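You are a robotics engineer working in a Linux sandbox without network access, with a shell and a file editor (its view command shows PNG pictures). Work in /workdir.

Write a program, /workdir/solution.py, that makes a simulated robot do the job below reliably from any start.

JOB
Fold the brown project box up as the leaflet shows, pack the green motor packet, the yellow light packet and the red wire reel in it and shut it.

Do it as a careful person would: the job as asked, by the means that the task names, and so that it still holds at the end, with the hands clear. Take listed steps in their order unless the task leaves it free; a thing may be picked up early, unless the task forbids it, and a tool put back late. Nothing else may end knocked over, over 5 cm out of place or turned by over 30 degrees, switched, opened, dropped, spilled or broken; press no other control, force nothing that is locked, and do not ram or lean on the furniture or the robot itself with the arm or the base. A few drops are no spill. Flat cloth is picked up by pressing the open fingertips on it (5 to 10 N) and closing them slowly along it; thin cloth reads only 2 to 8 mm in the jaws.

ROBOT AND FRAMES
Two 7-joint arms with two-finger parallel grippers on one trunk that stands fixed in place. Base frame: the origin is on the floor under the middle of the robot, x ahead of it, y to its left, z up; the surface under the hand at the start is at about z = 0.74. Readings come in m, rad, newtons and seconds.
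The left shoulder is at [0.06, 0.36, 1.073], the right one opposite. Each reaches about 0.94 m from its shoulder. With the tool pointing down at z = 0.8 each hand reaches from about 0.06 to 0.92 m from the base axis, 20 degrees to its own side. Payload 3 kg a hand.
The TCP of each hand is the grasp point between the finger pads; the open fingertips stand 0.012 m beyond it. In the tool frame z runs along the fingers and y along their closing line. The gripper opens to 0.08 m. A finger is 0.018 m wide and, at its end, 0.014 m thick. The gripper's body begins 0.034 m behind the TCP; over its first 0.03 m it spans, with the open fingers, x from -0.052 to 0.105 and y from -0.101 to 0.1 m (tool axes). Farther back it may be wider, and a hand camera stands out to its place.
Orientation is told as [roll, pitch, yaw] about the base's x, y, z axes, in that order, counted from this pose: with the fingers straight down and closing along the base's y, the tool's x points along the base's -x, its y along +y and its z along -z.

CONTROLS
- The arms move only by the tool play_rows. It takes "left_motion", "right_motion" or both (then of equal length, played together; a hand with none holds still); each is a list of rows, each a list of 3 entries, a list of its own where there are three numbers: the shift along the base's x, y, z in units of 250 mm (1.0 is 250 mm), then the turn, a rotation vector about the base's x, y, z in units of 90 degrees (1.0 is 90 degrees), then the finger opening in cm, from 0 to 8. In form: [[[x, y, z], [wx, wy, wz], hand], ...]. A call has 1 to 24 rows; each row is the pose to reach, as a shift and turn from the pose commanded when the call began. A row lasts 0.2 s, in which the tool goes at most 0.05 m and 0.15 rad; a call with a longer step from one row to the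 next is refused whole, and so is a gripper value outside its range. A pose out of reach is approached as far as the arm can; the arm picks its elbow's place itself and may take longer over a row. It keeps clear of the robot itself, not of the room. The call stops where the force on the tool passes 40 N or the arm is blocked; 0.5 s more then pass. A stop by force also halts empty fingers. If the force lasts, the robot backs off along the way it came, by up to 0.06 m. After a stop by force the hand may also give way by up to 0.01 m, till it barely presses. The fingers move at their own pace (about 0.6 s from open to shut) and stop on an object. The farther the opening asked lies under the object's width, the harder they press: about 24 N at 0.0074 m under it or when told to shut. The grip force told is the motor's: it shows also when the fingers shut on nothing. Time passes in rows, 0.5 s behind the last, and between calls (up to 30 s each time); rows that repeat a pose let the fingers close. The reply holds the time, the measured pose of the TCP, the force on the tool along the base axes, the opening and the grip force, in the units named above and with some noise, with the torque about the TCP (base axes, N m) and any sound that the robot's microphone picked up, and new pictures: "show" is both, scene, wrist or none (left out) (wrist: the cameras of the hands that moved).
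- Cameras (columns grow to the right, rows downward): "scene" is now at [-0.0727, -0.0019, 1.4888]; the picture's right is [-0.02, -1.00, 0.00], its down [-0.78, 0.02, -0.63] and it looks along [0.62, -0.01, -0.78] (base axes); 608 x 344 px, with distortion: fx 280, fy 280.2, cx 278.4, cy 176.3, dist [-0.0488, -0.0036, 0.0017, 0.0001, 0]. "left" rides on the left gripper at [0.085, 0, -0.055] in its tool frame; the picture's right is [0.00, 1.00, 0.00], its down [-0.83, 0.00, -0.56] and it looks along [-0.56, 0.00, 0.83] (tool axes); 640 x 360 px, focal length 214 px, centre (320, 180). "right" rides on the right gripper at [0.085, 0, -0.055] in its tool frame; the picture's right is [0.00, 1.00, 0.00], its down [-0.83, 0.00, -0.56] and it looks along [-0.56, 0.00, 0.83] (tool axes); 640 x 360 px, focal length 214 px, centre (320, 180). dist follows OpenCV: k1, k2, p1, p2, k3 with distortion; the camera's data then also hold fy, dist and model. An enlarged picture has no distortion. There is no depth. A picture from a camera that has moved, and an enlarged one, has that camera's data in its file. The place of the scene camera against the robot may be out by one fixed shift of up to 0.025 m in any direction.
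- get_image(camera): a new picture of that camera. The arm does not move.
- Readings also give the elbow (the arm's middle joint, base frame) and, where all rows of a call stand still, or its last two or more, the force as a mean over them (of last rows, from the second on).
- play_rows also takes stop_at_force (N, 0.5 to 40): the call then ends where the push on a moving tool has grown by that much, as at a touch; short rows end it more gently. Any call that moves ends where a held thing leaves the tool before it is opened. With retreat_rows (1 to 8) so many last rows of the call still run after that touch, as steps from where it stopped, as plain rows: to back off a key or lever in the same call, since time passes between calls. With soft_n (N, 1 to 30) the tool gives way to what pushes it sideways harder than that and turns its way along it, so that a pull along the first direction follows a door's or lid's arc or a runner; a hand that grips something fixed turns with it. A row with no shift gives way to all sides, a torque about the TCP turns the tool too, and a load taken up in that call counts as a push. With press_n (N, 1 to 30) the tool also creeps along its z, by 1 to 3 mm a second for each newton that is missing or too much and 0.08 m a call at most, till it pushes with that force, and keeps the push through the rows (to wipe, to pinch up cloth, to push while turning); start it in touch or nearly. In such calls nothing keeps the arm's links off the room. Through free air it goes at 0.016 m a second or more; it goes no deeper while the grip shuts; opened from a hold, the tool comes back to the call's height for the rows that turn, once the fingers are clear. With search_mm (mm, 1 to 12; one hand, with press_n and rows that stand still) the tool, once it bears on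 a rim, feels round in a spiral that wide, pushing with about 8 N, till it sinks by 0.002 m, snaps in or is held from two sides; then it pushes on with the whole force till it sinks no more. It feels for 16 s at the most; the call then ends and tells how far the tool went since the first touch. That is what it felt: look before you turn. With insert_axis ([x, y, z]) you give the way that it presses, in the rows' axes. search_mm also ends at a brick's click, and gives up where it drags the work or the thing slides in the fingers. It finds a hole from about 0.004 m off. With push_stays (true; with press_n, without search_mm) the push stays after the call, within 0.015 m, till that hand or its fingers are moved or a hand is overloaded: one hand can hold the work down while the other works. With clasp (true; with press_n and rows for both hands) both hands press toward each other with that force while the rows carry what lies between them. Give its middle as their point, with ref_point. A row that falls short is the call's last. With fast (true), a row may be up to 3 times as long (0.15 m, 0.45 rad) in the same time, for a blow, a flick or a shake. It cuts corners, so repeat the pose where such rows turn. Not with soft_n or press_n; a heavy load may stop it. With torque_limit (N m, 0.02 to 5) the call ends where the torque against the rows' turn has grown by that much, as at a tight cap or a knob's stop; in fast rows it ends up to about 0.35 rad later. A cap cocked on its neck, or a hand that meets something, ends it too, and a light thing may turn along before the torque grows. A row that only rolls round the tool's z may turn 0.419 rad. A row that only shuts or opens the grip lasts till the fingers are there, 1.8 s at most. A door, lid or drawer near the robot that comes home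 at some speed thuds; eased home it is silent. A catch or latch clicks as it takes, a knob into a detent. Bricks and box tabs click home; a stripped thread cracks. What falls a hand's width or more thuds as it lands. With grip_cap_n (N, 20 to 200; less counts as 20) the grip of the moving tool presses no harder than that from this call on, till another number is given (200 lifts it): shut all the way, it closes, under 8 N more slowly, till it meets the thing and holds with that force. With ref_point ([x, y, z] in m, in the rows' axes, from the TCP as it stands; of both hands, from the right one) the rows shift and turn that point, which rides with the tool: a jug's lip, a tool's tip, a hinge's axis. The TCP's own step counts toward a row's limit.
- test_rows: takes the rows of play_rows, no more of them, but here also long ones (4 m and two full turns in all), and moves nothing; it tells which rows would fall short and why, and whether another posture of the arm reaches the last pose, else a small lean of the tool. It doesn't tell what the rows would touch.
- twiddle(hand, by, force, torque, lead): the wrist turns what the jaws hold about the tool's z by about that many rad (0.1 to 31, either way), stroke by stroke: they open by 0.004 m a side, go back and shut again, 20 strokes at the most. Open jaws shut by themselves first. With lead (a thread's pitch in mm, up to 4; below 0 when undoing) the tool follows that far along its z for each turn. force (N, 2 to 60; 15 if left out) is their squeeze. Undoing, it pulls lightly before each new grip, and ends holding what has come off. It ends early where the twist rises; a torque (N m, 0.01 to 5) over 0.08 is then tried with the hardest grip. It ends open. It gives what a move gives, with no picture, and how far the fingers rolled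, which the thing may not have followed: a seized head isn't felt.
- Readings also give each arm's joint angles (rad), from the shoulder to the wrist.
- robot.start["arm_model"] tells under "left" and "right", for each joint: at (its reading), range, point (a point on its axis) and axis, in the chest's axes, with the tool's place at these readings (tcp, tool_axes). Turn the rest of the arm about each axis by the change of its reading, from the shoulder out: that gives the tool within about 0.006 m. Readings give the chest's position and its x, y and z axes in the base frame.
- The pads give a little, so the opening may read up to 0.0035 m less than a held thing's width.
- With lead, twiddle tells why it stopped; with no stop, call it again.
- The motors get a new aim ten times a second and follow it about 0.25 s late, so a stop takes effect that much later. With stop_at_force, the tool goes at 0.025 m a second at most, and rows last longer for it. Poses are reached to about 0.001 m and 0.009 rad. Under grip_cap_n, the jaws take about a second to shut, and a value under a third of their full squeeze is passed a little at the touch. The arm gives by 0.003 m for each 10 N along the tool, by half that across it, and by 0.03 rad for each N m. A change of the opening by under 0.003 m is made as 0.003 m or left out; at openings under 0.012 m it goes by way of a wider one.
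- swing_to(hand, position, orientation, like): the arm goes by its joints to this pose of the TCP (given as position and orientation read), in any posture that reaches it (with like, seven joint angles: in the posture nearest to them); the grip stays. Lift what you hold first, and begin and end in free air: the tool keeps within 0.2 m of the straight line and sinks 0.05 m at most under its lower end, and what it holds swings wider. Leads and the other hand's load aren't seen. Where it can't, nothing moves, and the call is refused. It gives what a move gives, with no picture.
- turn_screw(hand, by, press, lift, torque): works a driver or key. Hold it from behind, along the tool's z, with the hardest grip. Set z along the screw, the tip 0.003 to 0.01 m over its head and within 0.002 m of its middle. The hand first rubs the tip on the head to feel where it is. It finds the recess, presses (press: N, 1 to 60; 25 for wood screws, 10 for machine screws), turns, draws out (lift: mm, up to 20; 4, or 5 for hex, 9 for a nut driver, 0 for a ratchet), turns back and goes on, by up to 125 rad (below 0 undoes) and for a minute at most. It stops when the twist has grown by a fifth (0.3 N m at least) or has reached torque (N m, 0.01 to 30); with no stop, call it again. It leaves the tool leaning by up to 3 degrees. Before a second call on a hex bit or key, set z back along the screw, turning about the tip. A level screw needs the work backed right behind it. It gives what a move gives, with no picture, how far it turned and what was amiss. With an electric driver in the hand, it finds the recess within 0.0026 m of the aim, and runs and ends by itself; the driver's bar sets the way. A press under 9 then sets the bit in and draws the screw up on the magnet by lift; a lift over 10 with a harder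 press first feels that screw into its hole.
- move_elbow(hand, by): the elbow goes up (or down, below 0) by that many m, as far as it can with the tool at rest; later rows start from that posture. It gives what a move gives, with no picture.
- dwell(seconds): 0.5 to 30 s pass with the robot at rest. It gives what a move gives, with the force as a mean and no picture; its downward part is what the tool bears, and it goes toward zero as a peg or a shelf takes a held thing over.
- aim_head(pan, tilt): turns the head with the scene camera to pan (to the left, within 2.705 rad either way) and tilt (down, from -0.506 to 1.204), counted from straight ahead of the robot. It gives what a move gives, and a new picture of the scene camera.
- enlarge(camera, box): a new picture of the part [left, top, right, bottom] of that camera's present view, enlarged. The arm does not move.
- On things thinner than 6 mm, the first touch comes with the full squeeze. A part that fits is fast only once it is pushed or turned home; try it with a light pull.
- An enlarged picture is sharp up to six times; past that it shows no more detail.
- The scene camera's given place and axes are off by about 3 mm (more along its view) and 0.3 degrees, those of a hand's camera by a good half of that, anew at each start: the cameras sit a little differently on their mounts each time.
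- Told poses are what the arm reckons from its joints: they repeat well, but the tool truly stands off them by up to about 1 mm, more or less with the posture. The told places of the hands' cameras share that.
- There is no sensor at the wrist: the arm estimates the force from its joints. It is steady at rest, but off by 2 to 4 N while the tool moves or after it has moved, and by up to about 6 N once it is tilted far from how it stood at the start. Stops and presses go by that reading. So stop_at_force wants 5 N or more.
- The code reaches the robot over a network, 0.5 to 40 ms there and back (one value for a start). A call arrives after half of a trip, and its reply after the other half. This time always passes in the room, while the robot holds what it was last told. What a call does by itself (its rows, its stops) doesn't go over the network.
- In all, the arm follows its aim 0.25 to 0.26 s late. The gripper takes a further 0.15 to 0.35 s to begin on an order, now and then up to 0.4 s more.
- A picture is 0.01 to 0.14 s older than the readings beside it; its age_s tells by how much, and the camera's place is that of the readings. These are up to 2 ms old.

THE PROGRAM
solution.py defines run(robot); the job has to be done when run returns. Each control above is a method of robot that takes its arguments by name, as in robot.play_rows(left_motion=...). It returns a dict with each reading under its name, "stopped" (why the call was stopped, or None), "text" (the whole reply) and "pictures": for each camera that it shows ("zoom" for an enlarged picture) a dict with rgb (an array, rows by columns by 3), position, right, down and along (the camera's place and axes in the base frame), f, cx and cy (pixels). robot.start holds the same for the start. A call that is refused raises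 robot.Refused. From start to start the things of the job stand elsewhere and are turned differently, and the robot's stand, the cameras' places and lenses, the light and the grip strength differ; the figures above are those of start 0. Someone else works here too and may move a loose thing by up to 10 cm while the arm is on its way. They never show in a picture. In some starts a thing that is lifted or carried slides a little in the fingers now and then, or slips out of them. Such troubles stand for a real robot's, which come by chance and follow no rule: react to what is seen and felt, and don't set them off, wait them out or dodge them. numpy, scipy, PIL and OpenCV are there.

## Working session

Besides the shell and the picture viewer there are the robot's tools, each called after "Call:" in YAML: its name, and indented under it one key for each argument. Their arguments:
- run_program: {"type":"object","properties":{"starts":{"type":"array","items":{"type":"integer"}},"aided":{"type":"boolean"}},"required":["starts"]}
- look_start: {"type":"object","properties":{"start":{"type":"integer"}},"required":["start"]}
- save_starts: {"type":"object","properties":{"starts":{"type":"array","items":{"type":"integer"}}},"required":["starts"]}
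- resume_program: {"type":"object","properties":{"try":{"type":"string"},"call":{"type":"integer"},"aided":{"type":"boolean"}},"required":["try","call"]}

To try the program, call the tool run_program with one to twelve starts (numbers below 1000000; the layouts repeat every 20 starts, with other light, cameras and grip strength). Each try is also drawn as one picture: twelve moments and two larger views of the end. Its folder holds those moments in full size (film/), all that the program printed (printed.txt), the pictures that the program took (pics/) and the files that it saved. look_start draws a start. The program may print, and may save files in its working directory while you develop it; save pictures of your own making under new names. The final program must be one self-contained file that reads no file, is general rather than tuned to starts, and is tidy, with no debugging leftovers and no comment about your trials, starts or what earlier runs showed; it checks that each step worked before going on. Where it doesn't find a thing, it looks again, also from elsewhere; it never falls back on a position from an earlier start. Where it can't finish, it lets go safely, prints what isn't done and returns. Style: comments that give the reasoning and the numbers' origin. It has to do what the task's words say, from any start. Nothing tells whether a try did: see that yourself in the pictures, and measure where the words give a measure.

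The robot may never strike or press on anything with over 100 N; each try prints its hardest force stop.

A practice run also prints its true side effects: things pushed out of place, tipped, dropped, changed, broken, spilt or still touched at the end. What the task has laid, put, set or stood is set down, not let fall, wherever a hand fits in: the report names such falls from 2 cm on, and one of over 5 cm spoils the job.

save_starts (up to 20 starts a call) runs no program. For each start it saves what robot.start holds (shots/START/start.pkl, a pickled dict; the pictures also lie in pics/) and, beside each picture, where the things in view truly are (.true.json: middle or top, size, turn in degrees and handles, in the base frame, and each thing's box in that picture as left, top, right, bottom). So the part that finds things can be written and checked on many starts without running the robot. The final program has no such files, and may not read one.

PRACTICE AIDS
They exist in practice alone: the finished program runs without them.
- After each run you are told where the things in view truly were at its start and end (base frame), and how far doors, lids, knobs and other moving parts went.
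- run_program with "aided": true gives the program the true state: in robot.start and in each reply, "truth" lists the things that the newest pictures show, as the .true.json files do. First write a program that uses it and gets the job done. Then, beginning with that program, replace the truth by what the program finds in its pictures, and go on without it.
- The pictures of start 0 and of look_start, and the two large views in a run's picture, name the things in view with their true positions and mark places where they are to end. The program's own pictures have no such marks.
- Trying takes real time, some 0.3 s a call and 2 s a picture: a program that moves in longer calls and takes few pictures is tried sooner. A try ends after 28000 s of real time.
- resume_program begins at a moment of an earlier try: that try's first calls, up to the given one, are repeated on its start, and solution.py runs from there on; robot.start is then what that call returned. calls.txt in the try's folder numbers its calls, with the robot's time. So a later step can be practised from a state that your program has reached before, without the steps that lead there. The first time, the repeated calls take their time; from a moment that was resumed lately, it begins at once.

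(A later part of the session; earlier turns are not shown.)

```bash
cd /workdir && ls dev | tr '\n' ' '; cat dev/dry3.py; grep -h 'work ' runs/07[3-7]*/log.txt | head -40
```

```text
build core.py dry.py dry2.py dry3.py e1.py e2.py e3.py e4.py e5.py e6.py e7.py e8.py ed.py h1.py hook.py lg lib0.py lib1.py lk.py mk mont.py q1.py q2.py q3.py q4.py q5.py q6.py q7.py q8.py q9.py r1.py r2.py rect.py shut59.py src_070 src_076 src_table_order steps.py t1.py t2.py t3.py v0.py v1.py v2.py v3.py v4.py x1.py x2.py x3.py x4.py x5.py # dry3.py "x,y;x,y" [words]: least arm clearance / hand gap / joint margin per step, elbows at their top
import sys,glob; src=open('/workdir/dev/dry.py').read(); exec(src[:src.index("class Dry")])
import os
SW=float(os.environ.get('SWL',0)),float(os.environ.get('SWR',0))
def swivel(m,q,h):
    P=fk(m,q)[2]; u=P[5]-P[0]; u/=np.linalg.norm(u); e=P[3]-P[0]; side=np.cross([0,0,1],u); side/=np.linalg.norm(side); up=np.cross(u,side)
    return np.arctan2(e@side,e@up)*(1 if h=='left' else -1)
def ik2(m,q,p,R,h):
    want=np.radians(SW[h=='right'])
    for it in range(30):
        p1,R1,P,A=fk(m,q); s=swivel(m,q,h); e=np.r_[p-p1,Rot.from_matrix(R@R1.T).as_rotvec(),.2*(want-s)]
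        if np.abs(e).max()<1e-3: break
        J=np.vstack([np.cross(A,p1-P).T,A.T,[.2*(swivel(m,q+1e-4*d,h)-s)/1e-4 if k<4 else 0 for k,d in enumerate(np.eye(7))]])
        dq=J.T@np.linalg.solve(J@J.T+1e-4*np.eye(7),e); q=q+dq*min(1,.4/np.abs(dq).max())
    lo,hi=np.array(m['range']).T; g=np.minimum(q-lo,hi-q)[3:]
    return q,np.degrees(g.min())-99*(np.abs(e[:6]).max()>.004),int(g.argmin())+4
def mn(m,q,p,R,like=None):
    for it in range(60):
        p1,R1,P,A=fk(m,q); e=np.r_[p-p1,Rot.from_matrix(R@R1.T).as_rotvec()]
        if np.abs(e).max()<3e-4 and (like is None or it>30): break
        J=np.vstack([np.cross(A,p1-P).T,A.T]); Ji=J.T@np.linalg.inv(J@J.T+1e-4*np.eye(6)); dq=Ji@e
        lo,hi=np.array(m['range']).T; st=((q>=hi-1e-6)&(dq>0))|((q<=lo+1e-6)&(dq<0))
        if st.any(): J=J*~st; Ji=J.T@np.linalg.inv(J@J.T+1e-4*np.eye(6)); dq=Ji@e
        if like is not None and it<30: dq+=.3*(np.eye(7)-Ji@J)@(like-q)
        q=np.clip(q+dq*min(1,.15/np.abs(dq).max()),lo,hi)
    lo,hi=np.array(m['range']).T; g=np.minimum(q-lo,hi-q)
    return q,np.degrees(g.min())-99*(np.abs(e).max()>.004),int(g.argmin())+1
def call(s,control,hand,like=None,by=0,**k):
    if control=='move_elbow':
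        q=St.q[hand]; m=M[hand]; goal=fk(m,q)[2][3][2]+by; a=s.aim[hand]
        for _ in range(200):
            p1,R1,P,A=fk(m,q); e=goal-P[3][2]
            if abs(e)<.002: break
            n=np.linalg.svd(np.vstack([np.cross(A,p1-P).T,A.T]))[2][-1]; d=fk(m,q+1e-3*n)[2][3][2]-P[3][2]
            q=mn(m,q+.02*n*np.sign(d*e),ns['tcp'](a)/1e3,a.R)[0]
        St.q[hand]=s.readings[hand+'_joint angles']=q; s.readings[hand+'_elbow']=fk(m,q)[2][3]; return
    q=s.aim[hand]; q0=St.q[hand]; St.q[hand]=s.readings[hand+'_joint angles']=mn(M[hand],np.array(like),ns['tcp'](q)/1e3,q.R,np.array(like))[0]; s.readings[hand+'_elbow']=fk(M[hand],St.q[hand])[2][3]
    St.sw+='*%s%.0f'%(hand[0],max(np.linalg.norm(fk(M[hand],q0+t*(St.q[hand]-q0))[0]*1e3-ns['tcp'](q)) for t in(.25,.5,.75)))
ns={}; exec(''.join(open(f).read() for f in sorted(glob.glob('/workdir/src/?_*.py'))),ns); globals().update({k:ns[k] for k in('Frame','Bench','Job','Arms','Found','ITEMS','SIDE')})
S=pickle.load(open('/workdir/shots/0/start.pkl','rb')); M=S['arm_model']
class St: sw=''
def pts(q):
    T=lambda P:q.p+(np.c_[P[:,:2],-P[:,2]])@q.R.T
    return T(BODY),T(hand(q.o))
def play(s,ways,**k):
    rows=s.rows(ways); n=len(next(iter(rows.values())))
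    for i in range(n):
        for h in rows: s.aim[h]=rows[h][i]
        for h in rows:
            q=s.aim[h]; St.q[h],mg,j=mn(M[h],St.q[h],ns['tcp'](q)/1e3,q.R); s.readings[h+'_joint angles']=St.q[h]; s.readings[h+'_elbow']=fk(M[h],St.q[h])[2][3]; St.lim=min(St.lim,(mg,h[0]+str(j)+'@%d.%d'%(St.n,i)))
        if 'JV' in os.environ and (i%int(os.environ['JV'])==0 or i==n-1) and 'left' in rows: print(St.n,i,np.degrees(St.q['left']).round().astype(int),St.box.local(s.aim['left'].p).round(),s.aim['left'].R[:,2].round(2),round(mg))
        A,B=pts(s.aim['left']),pts(s.aim['right']); CA,CB=caps(M['left'],St.q['left'],'left'),caps(M['right'],St.q['right'],'left')
        ta,tb=cKDTree(np.vstack(A)),cKDTree(np.vstack(B))
        St.gap=min(St.gap,(ta.query(np.vstack(B),distance_upper_bound=60)[0].min(),St.n))
        St.arm=min(St.arm,(min((np.linalg.norm(CA[:,None,:3]-CB[None,:,:3],axis=2)-CA[:,3:]-CB[:,3]).min(),(tb.query(CA[:,:3])[0]-CA[:,3]).min(),(ta.query(CB[:,:3])[0]-CB[:,3]).min()),St.n))
        P=St.box.local(np.vstack(A+B)); St.ext=np.maximum(St.ext,[(P[:,0]-.25*P[:,2]).max(),P[P[:,2]<48,1].max(initial=0),-P[P[:,2]<48,1].min(initial=0)])
    St.n+=1; return False
Arms.play=play; Arms.wait=lambda s,t:0; Arms.sync=lambda s,h:0; Arms.call=call
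_pose=Arms.pose
def pose(s,h):
    if not hasattr(s,'aim'): return _pose(s,h)
    f=sys._getframe(1).f_code.co_name; q=s.aim[h]
    return q._replace(o=St.item.size[1]) if f=='pick' else q
Arms.pose=pose
def lag(s,h):
    f=sys._getframe(1).f_code.co_name
    return np.array([0,0,7.]) if f=='hold' else 4.4*sys._getframe(1).f_locals['outward'] if f=='press_edge' else np.zeros(3)
Arms.lag=lag
NOM={'side':89,'ear':90,'front wall':47,'wing':95,'flap':54,'back wall':46,'lid':float(os.environ.get('LID',17))}
def look(s,*c):
    for k in c: s.angles[k]=89 if k=='lid' and s.angles.get('lid',0)>50 else [a for w,a in NOM.items() if w in k.replace('near','')][0]
Bench.look=look
class R: start=S
for at in sys.argv[1].split(';'):
    j=Job(R); j.box=j.work=St.box=Frame(*map(float,at.split(',')),0); j.arms.clicks=2; St.q={h:np.array(M[h]['at']) for h in M}; St.lim=St.gap=St.arm=(999,0); St.n=0; St.ext=np.zeros(3); St.sw=''; j.stand_back(); out=[St.sw]; yaw=float(os.environ.get('YAW',0)); j.box=Frame(*(j.work.point(0,44)+eval(os.environ.get('OFF','0,0,0'))-44*ns['about']('z',yaw)[:,1])[:2],yaw)
    if len(sys.argv)>2 and 'turn' not in sys.argv[2]: j.step_aside(*SIDE)
    for st in list(j.steps())[2:]:
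        if 'pack' in st[0] or len(sys.argv)>2 and not any(w in st[0] for w in sys.argv[2].split(',')): continue
        St.lim=St.gap=St.arm=(999,0); St.n=0; St.ext=np.zeros(3); St.sw=''; st[1](0)
        out.append(''.join(w[0] for w in st[0].split() if w!='the')+St.sw+(':%.0f@%d'%St.arm)*int(St.arm[0]<50)+(' g%.0f@%d'%St.gap)*int(St.gap[0]<35)+(' L%.0f%s'%St.lim)*int(St.lim[0]<15)+(' E%d,%d,%d'%tuple(St.ext))*('EXT' in os.environ))
    print(at,' | '.join(out),flush=True)
#21 t22 work 532,-40 edge 380.0 box 539,1 y-74.0 e[-0.2 -1.6] -0.0
#230 t406 work 532,-40 edge 380.0 box 538,-42 y1.8 e[ 1.1 -0.8] -0.2
#21 t22 work 444,-56 edge 284.0 box 451,-44 y61.3 e[1.  0.5] 0.3
#255 t438 work 444,-56 edge 284.0 box 448,-55 y0.8 e[0.5 1.1] -0.2
#21 t23 work 472,-84 edge 284.0 box 458,9 y-110.2 e[-0.2 -0.5] -0.2
#21 t23 work 500,-60 edge 332.0 box 491,-184 y-64.9 e[-0.6 -0.7] 0.1
#219 t397 work 500,-60 edge 332.0 box 504,-60 y-0.5 e[0.9 0.7] 0.5
#21 t22 work 460,-40 edge 284.0 box 471,-3 y54.7 e[0.5 0.2] -0.3
#261 t441 work 460,-40 edge 284.0 box 462,-39 y0.3 e[0.5 1.2] 0.3
#22 t22 work 500,-40 edge 284.0 box 419,15 y-104.4 e[-0.5 -1.4] -0.4
#194 t355 work 500,-40 edge 284.0 box 503,-37 y0.7 e[-0.2  1.2] -0.3
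#21 t22 work 532,-40 edge 380.0 box 539,1 y-74.0 e[-0.4 -1.7] -0.0
#209 t382 work 532,-40 edge 380.0 box 536,-39 y0.9 e[ 0.6 -0.5] -0.1
#23 t22 work 532,-40 edge 380.0 box 623,41 y93.2 e[-1.   0.1] 0.2
#186 t342 work 532,-40 edge 380.0 box 535,-46 y-0.0 e[-0.4 -1.7] -0.0
#21 t23 work 468,-68 edge 284.0 box 458,9 y-110.2 e[-0.2 -0.4] -0.2
#238 t420 work 468,-68 edge 284.0 box 473,-69 y1.0 e[1.3 0.2] -0.0
#22 t23 work 480,-44 edge 288.0 box 468,-51 y-107.0 e[-1.1 -0. ] -0.0
#201 t362 work 480,-44 edge 288.0 box 485,-42 y0.7 e[1.8 0.7] 0.7
#21 t22 work 460,-40 edge 284.0 box 471,-3 y54.7 e[0.5 0.2] -0.3
#258 t440 work 460,-40 edge 284.0 box 462,-39 y2.6 e[0.5 0.7] -0.4
#22 t22 work 500,-40 edge 284.0 box 419,15 y-104.4 e[-0.6 -1.5] -0.4
#200 t365 work 500,-40 edge 284.0 box 501,-38 y-0.1 e[0.1 1. ] -0.1
#21 t22 work 532,-40 edge 380.0 box 539,1 y-74.0 e[-0.2 -1.6] -0.0
#213 t385 work 532,-40 edge 380.0 box 537,-41 y1.4 e[ 0.  -0.3] 0.4
#23 t22 work 532,-40 edge 380.0 box 623,41 y93.2 e[-1.2 -0.1] 0.2
#21 t23 work 500,-60 edge 336.0 box 536,-39 y-94.6 e[0.3 0.5] 0.4
#196 t355 work 500,-60 edge 336.0 box 506,-63 y0.8 e[ 2.4 -0.6] -0.2
#21 t24 work 584,-40 edge 432.0 box 631,73 y-118.5 e[-0.3 -1.6] 0.5
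#202 t374 work 584,-40 edge 432.0 box 591,-40 y1.8 e[1.1 0.8] -0.2
#21 t22 work 460,-40 edge 284.0 box 471,-4 y54.7 e[0.3 0.1] -0.3
#238 t411 work 460,-40 edge 284.0 box 465,-40 y-0.3 e[0.  0.9] -0.3
#21 t22 work 496,-36 edge 284.0 box 407,-48 y-77.2 e[-0.5 -1.9] -0.2
```

```bash
cd /workdir && W=230 dev/lg 077 5 '== fold the near wing' '== fold the far wing' | cut -c1-260 | sed 's/FW.*l\[/l[/; s/ r\[.*//' | head -60
```

```text
#252 t449 == fold the near wing l[-82,28,82,154,-54,35,-43] e163,503,1348
#253 t452     l -20,335,100 o80 F-1,1,1 r 0,-43,50 o80 F1,-1,25 WT94 IW85 BW48 Li16 nBE90 fBE90 l[-82,28,82,154,-54,35,-42] e164,503,1348
#255 t456     l -140,201,125 o50 F1,3,0 r 0,-43,50 o80 F1,-1,25 WT94 IW85 BW48 Li16 nBE90 fBE90 l[-72,65,94,161,-78,68,-3] e225,607,1210
#256 t456 TEXT left hand out of reach, approached as far as the arm can: row 1 (row 1: the arm would meet the robot's body; short by 0.005 m and 0.105 rad)
#256 t456     l -140,200,125 o50 F1,3,-1 r 0,-43,50 o80 F1,-1,25 WT94 IW85 BW48 Li16 nBE90 fBE90 l[-72,65,94,161,-78,68,-3] e225,606,1211
#256 t456 SHORT l -140,200,125 o50 F1,3,-1 r 0,-43,50 o80 F1,-1,25 lag ['-34,88,35'] l[-72,65,94,161,-78,68,-3] e225,606,1211
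#256 t456 TEST every row is in reach
#257 t456 ! fold the near wing: the left hand fell short of its aim.
#258 t458     l -140,201,134 o62 F1,2,-2 r 0,-43,50 o80 F1,-1,25 WT94 IW85 BW48 Li16 nBE90 fBE90 l[-73,66,96,162,-76,69,-4] e221,608,1212
#259 t460     l -140,201,134 o62 F1,2,-2 r 0,-44,102 o80 F2,0,-1 WT94 IW85 BW48 Li16 nBE90 fBE90 l[-73,66,96,162,-76,69,-4] e221,608,1212
#260 t462     l -139,200,280 o62 F1,1,-1 r 0,-43,102 o80 F2,0,-2 WT94 IW85 BW48 Li16 nBE90 fBE90 l[-76,71,123,155,-54,86,-9] e195,620,1217
#262 t466     l -14,442,229 o80 F0,1,0 r -16,-358,222 o80 F3,0,1 WT94 IW85 BW48 Li16 nBE90 fBE90 l[-114,54,110,149,-54,69,-55] e32,610,1281
#263 t467     l -14,443,230 o80 F0,1,0 r -16,-358,222 o80 F3,0,1 WT94 IW85 BW48 Li16 nBE90 fBE90 l[-114,54,110,149,-54,69,-55] e32,610,1281
#264 t468     l -14,442,230 o80 F0,1,0 r -15,-358,230 o80 F3,1,-1 WT94 IW85 BW48 Li16 nBE90 fBE90 l[-114,54,110,149,-54,69,-55] e32,610,1281
#267 t468 look box 465,-41 y0.2 e[0.1 1.4] 0.2 sh0.90 mis0 Li=16/16 BW=49/48 nW=-2/0 | WT94 IW85 BW48 Li16 nBE90 fBE90
#268 t473     l -14,442,230 o80 F0,0,0 r 0,-44,65 o80 F1,0,1 WT94 IW85 BW48 Li16 nBE90 fBE90 l[-114,54,110,149,-54,69,-55] e32,610,1281
#269 t473 look box 465,-40 y0.2 e[0.1 1.6] 0.2 sh0.80 mis84  | 
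#270 t475     l -15,442,230 o80 F0,1,0 r 0,-43,50 o80 F1,0,20 WT94 IW85 BW48 Li16 nBE90 fBE90 l[-114,54,110,149,-54,69,-55] e32,610,1281
#271 t475 look box 465,-40 y0.1 e[0.3 2.4] 0.1 sh0.78 mis134  | 
#272 t478     l -20,337,100 o80 F0,1,1 r 0,-43,50 o80 F1,0,20 WT94 IW85 BW48 Li16 nBE90 fBE90 l[-85,43,84,152,-68,47,-34] e162,574,1297
#274 t481     l -140,202,125 o50 F1,2,0 r 0,-43,50 o80 F0,0,20 WT94 IW85 BW48 Li16 nBE90 fBE90 l[-73,66,94,161,-78,68,-3] e224,607,1209
#275 t482 TEXT left hand out of reach, approached as far as the arm can: row 1 (row 1: the arm would meet the robot's body; short by 0.005 m and 0.122 rad)
#275 t482     l -140,203,125 o50 F1,2,0 r 0,-43,50 o80 F0,0,20 WT94 IW85 BW48 Li16 nBE90 fBE90 l[-73,66,94,161,-78,68,-3] e224,608,1209
#275 t482 SHORT l -140,203,125 o50 F1,2,0 r 0,-43,50 o80 F0,0,20 lag ['-34,89,35'] l[-73,66,94,161,-78,68,-3] e224,608,1209
#275 t482 TEST every row is in reach
#276 t482 ! fold the near wing: the left hand fell short of its aim.
#277 t484     l -140,202,135 o62 F0,1,-1 r 0,-43,50 o80 F0,0,20 WT94 IW85 BW48 Li16 nBE90 fBE90 l[-73,66,96,161,-76,69,-4] e220,609,1210
#278 t486     l -140,202,135 o62 F0,1,-1 r 0,-44,102 o80 F2,2,1 WT94 IW85 BW48 Li16 nBE90 fBE90 l[-73,66,96,161,-76,69,-4] e220,610,1210
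#279 t487     l -140,202,280 o62 F0,0,0 r 0,-44,102 o80 F2,1,1 WT94 IW85 BW48 Li16 nBE90 fBE90 l[-76,71,122,154,-53,86,-8] e194,621,1216
#281 t493     l -15,442,230 o80 F0,0,2 r -15,-359,223 o80 F3,2,0 WT94 IW85 BW48 Li16 nBE90 fBE90 l[-114,54,111,149,-54,69,-55] e31,611,1280
#282 t494     l -15,442,230 o80 F0,0,2 r -15,-359,223 o80 F3,2,0 WT94 IW85 BW48 Li16 nBE90 fBE90 l[-114,55,111,149,-54,69,-55] e31,611,1280
#283 t494     l -15,442,230 o80 F0,0,2 r -15,-358,230 o80 F3,1,-2 WT94 IW85 BW48 Li16 nBE90 fBE90 l[-114,54,111,149,-54,69,-55] e31,611,1280
#286 t494 look box 465,-41 y0.3 e[0.3 1.3] 0.3 sh0.92 mis0 Li=16/16 BW=49/48 nW=-2/0 | WT94 IW85 BW48 Li16 nBE90 fBE90
#287 t499     l -15,442,230 o80 F-1,0,-1 r 0,-44,65 o80 F4,0,0 WT94 IW85 BW48 Li16 nBE90 fBE90 l[-114,54,111,149,-54,69,-55] e31,611,1280
#288 t499 look box 465,-41 y0.3 e[0.3 1.4] 0.3 sh0.81 mis63  | 
#289 t502     l -16,442,230 o80 F-1,0,-1 r 1,-44,50 o80 F1,0,21 WT94 IW85 BW48 Li16 nBE90 fBE90 l[-114,55,111,149,-54,69,-55] e31,611,1280
#290 t502 look box 465,-40 y0.2 e[0.2 1.7] 0.2 sh0.76 mis130  | 
#291 t504     l -20,336,100 o80 F0,1,1 r 1,-43,50 o80 F1,-1,21 WT94 IW85 BW48 Li16 nBE90 fBE90 l[-85,43,84,152,-68,47,-34] e163,574,1297
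#293 t507     l -141,201,125 o50 F2,2,0 r 1,-44,50 o80 F0,0,22 WT94 IW85 BW48 Li16 nBE90 fBE90 l[-72,65,94,162,-78,68,-2] e224,606,1211
#294 t508 TEXT left hand out of reach, approached as far as the arm can: row 1 (row 1: the arm would meet the robot's body; short by 0.005 m and 0.122 rad)
#294 t508     l -140,201,125 o50 F1,2,0 r 1,-43,50 o80 F1,0,21 WT94 IW85 BW48 Li16 nBE90 fBE90 l[-72,65,94,161,-78,68,-3] e225,606,1211
#294 t508 SHORT l -140,201,125 o50 F1,2,0 r 1,-43,50 o80 F1,0,21 lag ['-34,87,35'] l[-72,65,94,161,-78,68,-3] e225,606,1211
#294 t508 TEST every row is in reach
#295 t508 ! fold the near wing: the left hand fell short of its aim.
#296 t510     l -141,201,135 o62 F0,0,-2 r 1,-43,50 o80 F0,0,22 WT94 IW85 BW48 Li16 nBE90 fBE90 l[-73,66,97,161,-76,69,-3] e220,608,1212
#297 t511     l -140,201,135 o62 F0,0,-2 r 0,-44,102 o80 F2,0,-2 WT94 IW85 BW48 Li16 nBE90 fBE90 l[-73,66,97,161,-76,69,-3] e220,608,1212
#298 t513     l -140,201,280 o62 F0,1,1 r 0,-44,102 o80 F3,1,-1 WT94 IW85 BW48 Li16 nBE90 fBE90 l[-77,71,123,155,-53,85,-8] e193,621,1218
#300 t518     l -15,442,230 o80 F-1,0,1 r -16,-359,222 o80 F3,0,-1 WT94 IW85 BW48 Li16 nBE90 fBE90 l[-114,54,111,149,-54,69,-55] e32,610,1282
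#301 t519     l -15,442,230 o80 F-1,0,1 r -15,-358,222 o80 F3,0,-1 WT94 IW85 BW48 Li16 nBE90 fBE90 l[-114,54,111,149,-54,69,-55] e32,610,1281
#302 t520     l -15,442,230 o80 F-1,0,1 r -15,-358,230 o80 F2,2,-1 WT94 IW85 BW48 Li16 nBE90 fBE90 l[-114,54,111,149,-54,69,-55] e32,610,1281
#305 t520 look box 465,-41 y0.2 e[0.4 1.3] 0.2 sh0.91 mis0 Li=16/16 BW=49/48 nW=-2/0 | WT94 IW85 BW48 Li16 nBE90 fBE90
#306 t524     l -15,442,230 o80 F0,0,1 r 0,-44,64 o80 F2,1,-1 WT94 IW85 BW48 Li16 nBE90 fBE90 l[-114,54,111,149,-54,69,-55] e31,610,1281
#307 t524 look box 465,-41 y0.3 e[0.3 1.4] 0.3 sh0.81 mis106  | 
#308 t527     l -15,442,230 o80 F0,0,1 r 1,-43,50 o80 F3,0,19 WT94 IW85 BW48 Li16 nBE90 fBE90 l[-114,54,111,149,-54,69,-55] e31,610,1281
#309 t527 look box 465,-40 y0.2 e[0.2 1.7] 0.2 sh0.75 mis142  | 
#310 t529     l -20,336,100 o80 F0,2,3 r 1,-43,50 o80 F3,0,18 WT94 IW84 BW48 Li16 nBE90 fBE90 l[-84,43,84,152,-67,47,-34] e163,572,1299
#312 t532     l -141,201,125 o50 F1,2,1 r 1,-43,50 o80 F4,-1,19 WT95 IW84 BW47 Li16 nBE90 fBE90 l[-72,65,95,161,-77,68,-3] e225,605,1213
#313 t533 TEXT left hand out of reach, approached as far as the arm can: row 1 (row 1: the arm would meet the robot's body; short by 0.005 m and 0.122 rad)
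#313 t533     l -141,201,125 o50 F1,2,1 r 1,-43,50 o80 F4,-1,19 WT95 IW84 BW47 Li16 nBE90 fBE90 l[-72,65,94,161,-77,68,-3] e224,605,1213
#313 t533 SHORT l -141,201,125 o50 F1,2,1 r 1,-43,50 o80 F4,-1,19 lag ['-35,88,35'] l[-72,65,94,161,-77,68,-3] e224,605,1213
```

```bash
cd /workdir && W=300 dev/lg 077 4 '== fold the far wing' 'NEVER' | sed 's/ r -\?[0-9]*,-5[0-9],[0-9]* o80 F[-0-9,]*//; s/ r\[.*//' | head -24; echo; W=300 dev/lg 077 0 '== fold the near wing' '== fold the flap' | sed 's/ r -\?[0-9]*,-5[0-9],[0-9]* o80 F[-0-9,]*//; s/ r\[.*//' | head -60; cat dev/dry.py | head -50
```

```text
#232 t466 == fold the far wing l[-68,61,77,128,-73,63,-37] e240,595,1211
#233 t469     l -9,335,100 o80 F1,-1,0 r 0,-44,61 o80 F-2,-1,0 WT94 IW85 BW47 Li16 nBE91 nW95 fBE91 l[-68,61,77,128,-73,63,-37] e240,595,1211
#234 t471     l -9,335,100 o80 F1,-1,0 r 2,-45,64 o80 F-3,0,1 WT94 IW85 BW47 Li16 nBE91 nW95 fBE91 l[-68,61,77,128,-73,63,-37] e240,595,1211
#235 t471 look box 592,-42 y2.6 e[ 1.5 -0.2] 0.6 sh0.86 mis76  | 
#236 t474     l -9,335,100 o80 F1,-1,0 r 3,-45,51 o80 F-5,-1,22 WT94 IW85 BW47 Li16 nBE91 nW95 fBE91 l[-68,61,77,128,-73,63,-37] e240,595,1211
#237 t474 look box 592,-42 y2.6 e[ 1.4 -0.1] 0.6 sh0.83 mis109  | 
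#238 t476     l 139,201,126 o50 F-1,2,1 r 3,-45,51 o80 F-5,-1,23 WT94 IW85 BW47 Li16 nBE91 nW95 fBE91 l[-33,68,71,88,-67,73,-39] e357,459,1165
#239 t481     l 106,115,89 o2 F-2,-2,1 r 2,-45,51 o80 F-4,-1,22 WT94 IW84 BW47 Li17 nBE91 nW95 fBE91 l[-26,78,68,75,-37,73,31] e378,427,1106
#240 t485     l 79,96,97 o2 F-1,-1,3 r 2,-45,50 o80 F-3,-1,22 WT94 IW84 BW47 Li20 nBE91 nW95 fBE91 fW101 l[-28,70,70,97,-73,63,-36] e366,438,1156
#241 t489     l 80,96,98 o2 F0,-1,2 r 2,-45,50 o80 F-3,-1,22 WT95 IW84 BW47 Li20 nBE91 nW95 fBE91 fW101 l[-28,70,70,97,-73,63,-36] e366,437,1156
#242 t491     l 95,98,97 o2 F1,-2,0 r 2,-45,50 o80 F-3,-1,23 WT95 IW84 BW47 Li20 nBE91 nW95 fBE91 fW60 l[-22,73,69,81,-56,74,-11] e377,405,1136
#243 t493     l 104,104,141 o26 F-1,0,0 r 2,-45,50 o80 F-2,-1,22 WT95 IW84 BW47 Li20 nBE91 nW95 fBE91 fW57 l[-23,71,72,79,-55,78,-12] e374,407,1151
#244 t496 TEXT left hand out of reach, approached as far as the arm can: row 9 (row 9: the arm is stretched; short by 0.003 m and 0.07 rad)
#244 t496     l 119,154,125 o60 F-2,0,0 r 3,-45,50 o80 F-4,0,23 WT95 IW84 BW47 Li20 nBE91 nW95 fBE91 fW57 l[1,83,68,27,-49,113,-89] e375,276,1080
#244 t496 SHORT l 119,154,125 o60 F-2,0,0 r 3,-45,50 o80 F-4,0,23 lag ['19,84,9'] l[1,83,68,27,-49,113,-89] e375,276,1080
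#244 t496 TEST every row is in reach
#245 t496 ! fold the far wing: the left hand fell short of its aim.
#246 t498     l 119,154,136 o72 F-2,-1,0 r 3,-44,50 o80 F-3,-1,22 WT95 IW84 BW47 Li20 nBE91 nW95 fBE91 fW57 l[0,81,66,30,-47,112,-89] e377,284,1089
#247 t499     l 120,154,135 o72 F-2,-1,0 r 1,-44,101 o80 F-2,1,-1 WT95 IW84 BW47 Li15 nBE91 nW95 fBE91 fW57 l[0,81,66,30,-47,112,-89] e377,283,1088
#248 t501 TEXT left hand out of reach, approached as far as the arm can: row 2 (row 2: the arm is stretched; short by 0.025 m and 0.0 rad)
#248 t501     l 117,155,183 o72 F-3,-1,0 r 1,-44,101 o80 F-2,0,1 WT95 IW84 BW47 Li15 nBE91 nW95 fBE91 fW57 l[3,75,54,28,-34,115,-90] e374,277,1109
#248 t501 SHORT l 117,155,183 o72 F-3,-1,0 r 1,-44,101 o80 F-2,0,1 lag ['-3,1,-97'] l[3,75,54,28,-34,115,-90] e374,277,1109
#248 t501 TEST every row is in reach
#251 t509     l -127,447,230 o80 F0,0,2 r -156,-353,221 o80 F-2,0,2 WT95 IW84 BW45 Li15 nBE91 nW95 fBE91 fW57 l[-114,54,111,149,-54,69,-55] e31,610,1281

#228 t423 == fold the near wing l[-65,30,68,141,-50,38,-47] e208,495,1331
#229 t426     l -14,333,101 o80 F-3,1,-3 r 2,-44,50 o80 F2,-1,21 IW86 BW48 Li16 nBE90 fBE91 l[-64,30,68,141,-50,38,-47] e209,495,1330
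#231 t429     l -140,198,125 o50 F-1,2,-2 r 2,-44,50 o80 F2,-1,20 IW86 BW48 Li16 nBE90 fBE91 l[-66,57,90,151,-72,62,-8] e242,570,1245
#232 t435     l -106,111,89 o3 F-1,-1,-2 r 2,-44,50 o80 F2,-1,21 WT94 IW85 BW48 Li18 nBE90 fBE91 l[-54,62,73,148,-124,39,-61] e294,550,1199
#233 t438     l -81,91,98 o3 F-3,2,0 r 1,-44,50 o80 F3,0,20 WT94 IW85 BW48 Li16 nBE90 nW102 fBE91 l[-42,69,80,129,-74,67,4] e338,500,1172
#234 t443     l -81,91,98 o3 F-4,1,0 r 1,-44,50 o80 F3,0,20 WT94 IW85 BW48 Li16 nBE90 nW102 fBE91 l[-42,69,80,129,-74,67,4] e338,500,1172
#235 t445     l -96,93,98 o3 F0,0,-2 r 1,-44,50 o80 F3,-1,20 WT94 IW85 BW48 Li16 nBE90 nW60 fBE91 l[-45,66,81,139,-93,62,-21] e325,512,1188
#236 t446     l -105,97,141 o26 F-1,2,-2 r 1,-44,50 o80 F3,0,20 WT94 IW85 BW48 Li16 nBE90 nW58 fBE91 l[-50,65,88,142,-87,64,-23] e309,525,1205
#237 t452     l -98,64,117 o61 F-3,0,-3 r 1,-44,50 o80 F4,0,20 WT94 IW85 BW48 Li20 nBE90 nW58 fBE91 l[-34,53,80,141,-106,68,-118] e322,438,1252
#238 t456     l -72,69,114 o13 F-3,2,-1 r 1,-44,50 o80 F3,1,21 WT94 IW85 BW48 Li22 nBE90 nW157 fBE91 l[-36,61,81,139,-110,72,-68] e336,461,1216
#239 t468     l -72,69,114 o13 F-3,2,-1 r 1,-44,50 o80 F3,1,21 WT94 IW85 BW48 Li22 nBE90 nW157 fBE91 l[-36,61,81,139,-110,72,-68] e336,461,1216
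#240 t473     l -127,173,126 o50 F-4,2,-1 r 1,-44,50 o80 F1,1,19 WT94 IW85 BW48 Li22 nBE90 nW94 fBE91 l[-53,55,90,148,-85,74,-62] e282,516,1255
#241 t476     l -141,197,126 o50 F-1,2,-3 r 1,-44,50 o80 F0,1,20 WT94 IW85 BW48 Li22 nBE90 nW94 fBE91 l[-67,61,90,151,-75,65,-7] e245,581,1227
#242 t478     l -15,333,100 o80 F-1,0,-2 r 1,-44,50 o80 F1,1,20 WT94 IW85 BW48 Li16 nBE90 nW94 fBE91 l[-76,64,82,138,-78,65,-33] e208,622,1201
#243 t480     l 70,440,240 o80 F-1,3,-3 r 1,-44,50 o80 F1,1,20 WT94 IW85 BW48 Li16 nBE90 nW94 fBE91 l[-83,62,95,120,-63,80,-53] e176,622,1229
#248 t486     l -16,333,100 o80 F-1,1,-3 r 1,-44,50 o80 F1,2,20 WT94 IW85 BW48 Li16 nBE90 nW94 fBE91 l[-60,25,64,142,-43,34,-51] e207,467,1344
#249 t486 look box 538,-43 y1.4 e[-0. -1.] 0.4 sh0.81 mis146 Li=18/16 BW=47/48 nW=93/94 | WT94 IW85 BW48 Li16 nBE90 nW94 fBE91
#249 t486 == fold the far wing l[-60,25,64,142,-43,34,-51] e207,467,1344
#250 t490     l 138,200,125 o50 F-2,2,-2 r 1,-44,50 o80 F1,2,20 WT94 IW85 BW48 Li16 nBE90 nW94 fBE90 l[-27,45,52,103,-43,54,-45] e321,420,1261
#251 t495     l 105,112,90 o3 F0,0,0 r 1,-44,50 o80 F0,2,20 WT94 IW85 BW48 Li17 nBE90 nW94 fBE90 l[-18,54,46,92,-7,59,19] e355,394,1210
#252 t499     l 79,93,98 o3 F-1,2,-1 r 1,-44,50 o80 F-1,3,21 WT94 IW85 BW48 Li20 nBE90 nW94 fBE90 fW102 l[-19,46,52,109,-51,44,-40] e329,385,1257
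#253 t503     l 79,93,98 o3 F-2,1,-1 r 1,-44,50 o80 F0,3,21 WT94 IW85 BW48 Li20 nBE90 nW94 fBE90 fW102 l[-19,46,52,109,-51,44,-40] e329,385,1257
#254 t505     l 94,95,97 o3 F-1,1,0 r 1,-44,50 o80 F0,3,21 WT94 IW85 BW48 Li19 nBE90 nW94 fBE90 fW60 l[-15,51,49,96,-31,58,-18] e346,371,1231
#255 t507     l 103,99,141 o26 F0,1,-2 r 1,-44,50 o80 F1,2,20 WT94 IW85 BW48 Li19 nBE90 nW94 fBE90 fW57 l[-17,48,52,95,-29,63,-19] e336,376,1246
#256 t510     l 97,67,117 o61 F-1,1,-1 r 1,-44,50 o80 F0,1,20 WT94 IW85 BW48 Li21 nBE90 nW94 fBE90 fW57 l[-3,71,56,58,-31,98,-81] e377,306,1133
#257 t515 STOP row 20 (left hand): the held thing left the tool; the commanded pose is now the measured one l 72,71,114 o12 F-1,2,0 r 2,-44,51 o80 F2,0,4
#257 t515     l 72,71,114 o12 F-1,2,0 r 2,-44,51 o80 F2,0,4 WT94 IW84 BW48 Li22 nBE90 nW94 fBE90 fW156 l[-11,73,66,69,-39,96,-130] e380,348,1135
#258 t516     l 72,71,115 o12 F-1,3,0 r 2,-44,50 o80 F4,1,23 WT95 IW84 BW48 Li22 nBE90 nW94 fBE90 fW156 l[-11,73,66,69,-39,96,-130] e380,348,1135
#259 t528     l 72,71,115 o12 F-2,3,0 r 3,-44,50 o80 F3,-2,24 WT95 IW84 BW48 Li22 nBE90 nW94 fBE90 fW156 l[-11,73,66,70,-39,96,-130] e380,348,1135
#260 t532     l 141,200,125 o50 F1,1,-2 r 3,-44,50 o80 F2,0,23 WT95 IW84 BW48 Li22 nBE90 nW94 fBE90 fW93 l[-27,45,52,103,-44,55,-45] e321,422,1259
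#261 t535     l -13,333,100 o80 F-1,3,0 r 3,-44,50 o80 F-1,1,25 WT95 IW84 BW47 Li16 nBE90 nW94 fBE90 fW93 l[-60,25,63,142,-42,34,-52] e208,467,1344
#262 t535 look box 537,-43 y0.9 e[ 0.8 -0.7] -0.1 sh0.82 mis115 Li=17/16 BW=48/47 fW=96/93 | WT95 IW84 BW47 Li16 nBE90 nW94 fBE90 fW93
#262 t535 == fold the flap l[-60,25,63,142,-42,34,-52] e208,467,1344
# offline run of solution.py with a perfect robot: prints the least gap between the hands and the least height of hand body/camera
import sys, json, glob, pickle, numpy as np
from scipy.spatial import cKDTree
from scipy.spatial.transform import Rotation as Rot
DOWN=np.diag([-1.,1,-1])
def boxpts(x0,x1,y0,y1,w0,w1,d=7):
    g=[np.linspace(a,b,max(2,int((b-a)/d)+1)) for a,b in((x0,x1),(y0,y1),(w0,w1))]
    P=np.array(np.meshgrid(*g,indexing='ij')).reshape(3,-1).T
    k=np.zeros(len(P),bool)
    for i in range(3): k|=(P[:,i]==g[i][0])|(P[:,i]==g[i][-1])
    return P[k]
def cyl(r,w0,w1): return np.array([[r*np.cos(a),r*np.sin(a),w] for a in np.linspace(0,6.28,36) for w in np.arange(w0,w1+1,10)])
BODY=np.vstack([boxpts(-20,20,-102,102,46,70),boxpts(-29,29,-102,102,70,110),boxpts(-52,-29,-13,13,57,93),cyl(44,120,170),cyl(50,180,290)]+
   [[[x,y,w] for x,w in((77,75),(96,68),(110,81),(90,94),(93,80),(60,100),(45,105)) for y in(-14,0,14)]])
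def hand(o):
    f=np.vstack([boxpts(-8.7,8.7,o/2,o/2+14,0,18),boxpts(-9,9,o/2+5,o/2+20,18,30),boxpts(-10.5,10.5,o/2+5,o/2+26,30,46)])
    return np.vstack([f,f*[1,-1,1]])
def fk(m,q):
    R=np.eye(3); t=np.zeros(3); P=[]; A=[]
    for p,a,d in zip(np.array(m['point']),np.array(m['axis']),np.array(q)-m['at']):
        P.append(R@p+t); A.append(R@a); Q=Rot.from_rotvec(a*d).as_matrix(); t=t+R@(p-Q@p); R=R@Q
    z=np.array([0,0,1.073])
    return R@m['tcp']+t+z,R@np.array(m['tool_axes']).T,np.array(P)+z,np.array(A)
def ik(m,q,p,R):
    lo,hi=np.array(m['range']).T
    for it in range(40):
        p1,R1,P,A=fk(m,q); e=np.r_[p-p1,Rot.from_matrix(R@R1.T).as_rotvec()]
        if np.abs(e).max()<2e-4: break
        J=np.vstack([np.cross(A,p1-P).T,A.T]); Ji=J.T@np.linalg.inv(J@J.T+2e-4*np.eye(6)); dq=Ji@e+(it<2)*(np.eye(7)-Ji@J)@np.array([0,0,-.3*q[2],0,-.1*q[4],0,0]); q=np.clip(q+dq*min(1,.15/np.abs(dq).max()),lo,hi)
    return q,np.abs(e).max(),min((q-lo).min(),(hi-q).min()),int(np.argmin(np.minimum(q-lo,hi-q)))+1
def caps(m,q,h):
    _,_,P,A=fk(m,q); P=P*1000; s=A[5]*(1 if h=='right' else -1); W=P[5]; f=(W-P[3])/np.linalg.norm(W-P[3]); C=[]
    for a,b,r in((W+85*s,W+85*s-130*f,42),(W+50*s,W-20*s,52),(P[3],W-200*f,65),(W-200*f,W+85*s-130*f,45)):
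        C+=[np.r_[a+(b-a)*t,r] for t in np.linspace(0,1,6)]
    return np.array(C)
class Dry:
    class Refused(Exception): pass
    def __init__(s,start,box=None):
        s.start=pickle.load(open(f'/workdir/shots/{start}/start.pkl','rb')); T={}
        for f in glob.glob(f'/workdir/shots/{start}/pics/*.true.json'):
            for t in json.load(open(f))['things']: T[t['name']]=t
        if box: T['brown project box'].update(centre=[box[0],box[1],.741],yaw=box[2])
        s.start['truth']=list(T.values()); s.r=dict(s.start); s.r.update(stopped=None,text=''); s.n=0; s.t=0
        s.st={h:[np.array(s.start[h+'_position']),Rot.from_euler('xyz',s.start[h+'_orientation']).as_matrix()@DOWN,80] for h in('left','right')}
        s.m=s.start['arm_model']; s.q={h:np.array(s.m[h]['at']) for h in s.m}
    def pts(s,h,q):
        p,R,o=q; T=lambda P:p*1000+(np.c_[P[:,:2],12-P[:,2]])@R.T
        return T(BODY),T(hand(o))
    def play_rows(s,left_motion=None,right_motion=None,**kw):
        M={h:m for h,m in(('left',left_motion),('right',right_motion)) if m}; q0={h:list(s.st[h]) for h in s.st}; s.n+=1
```

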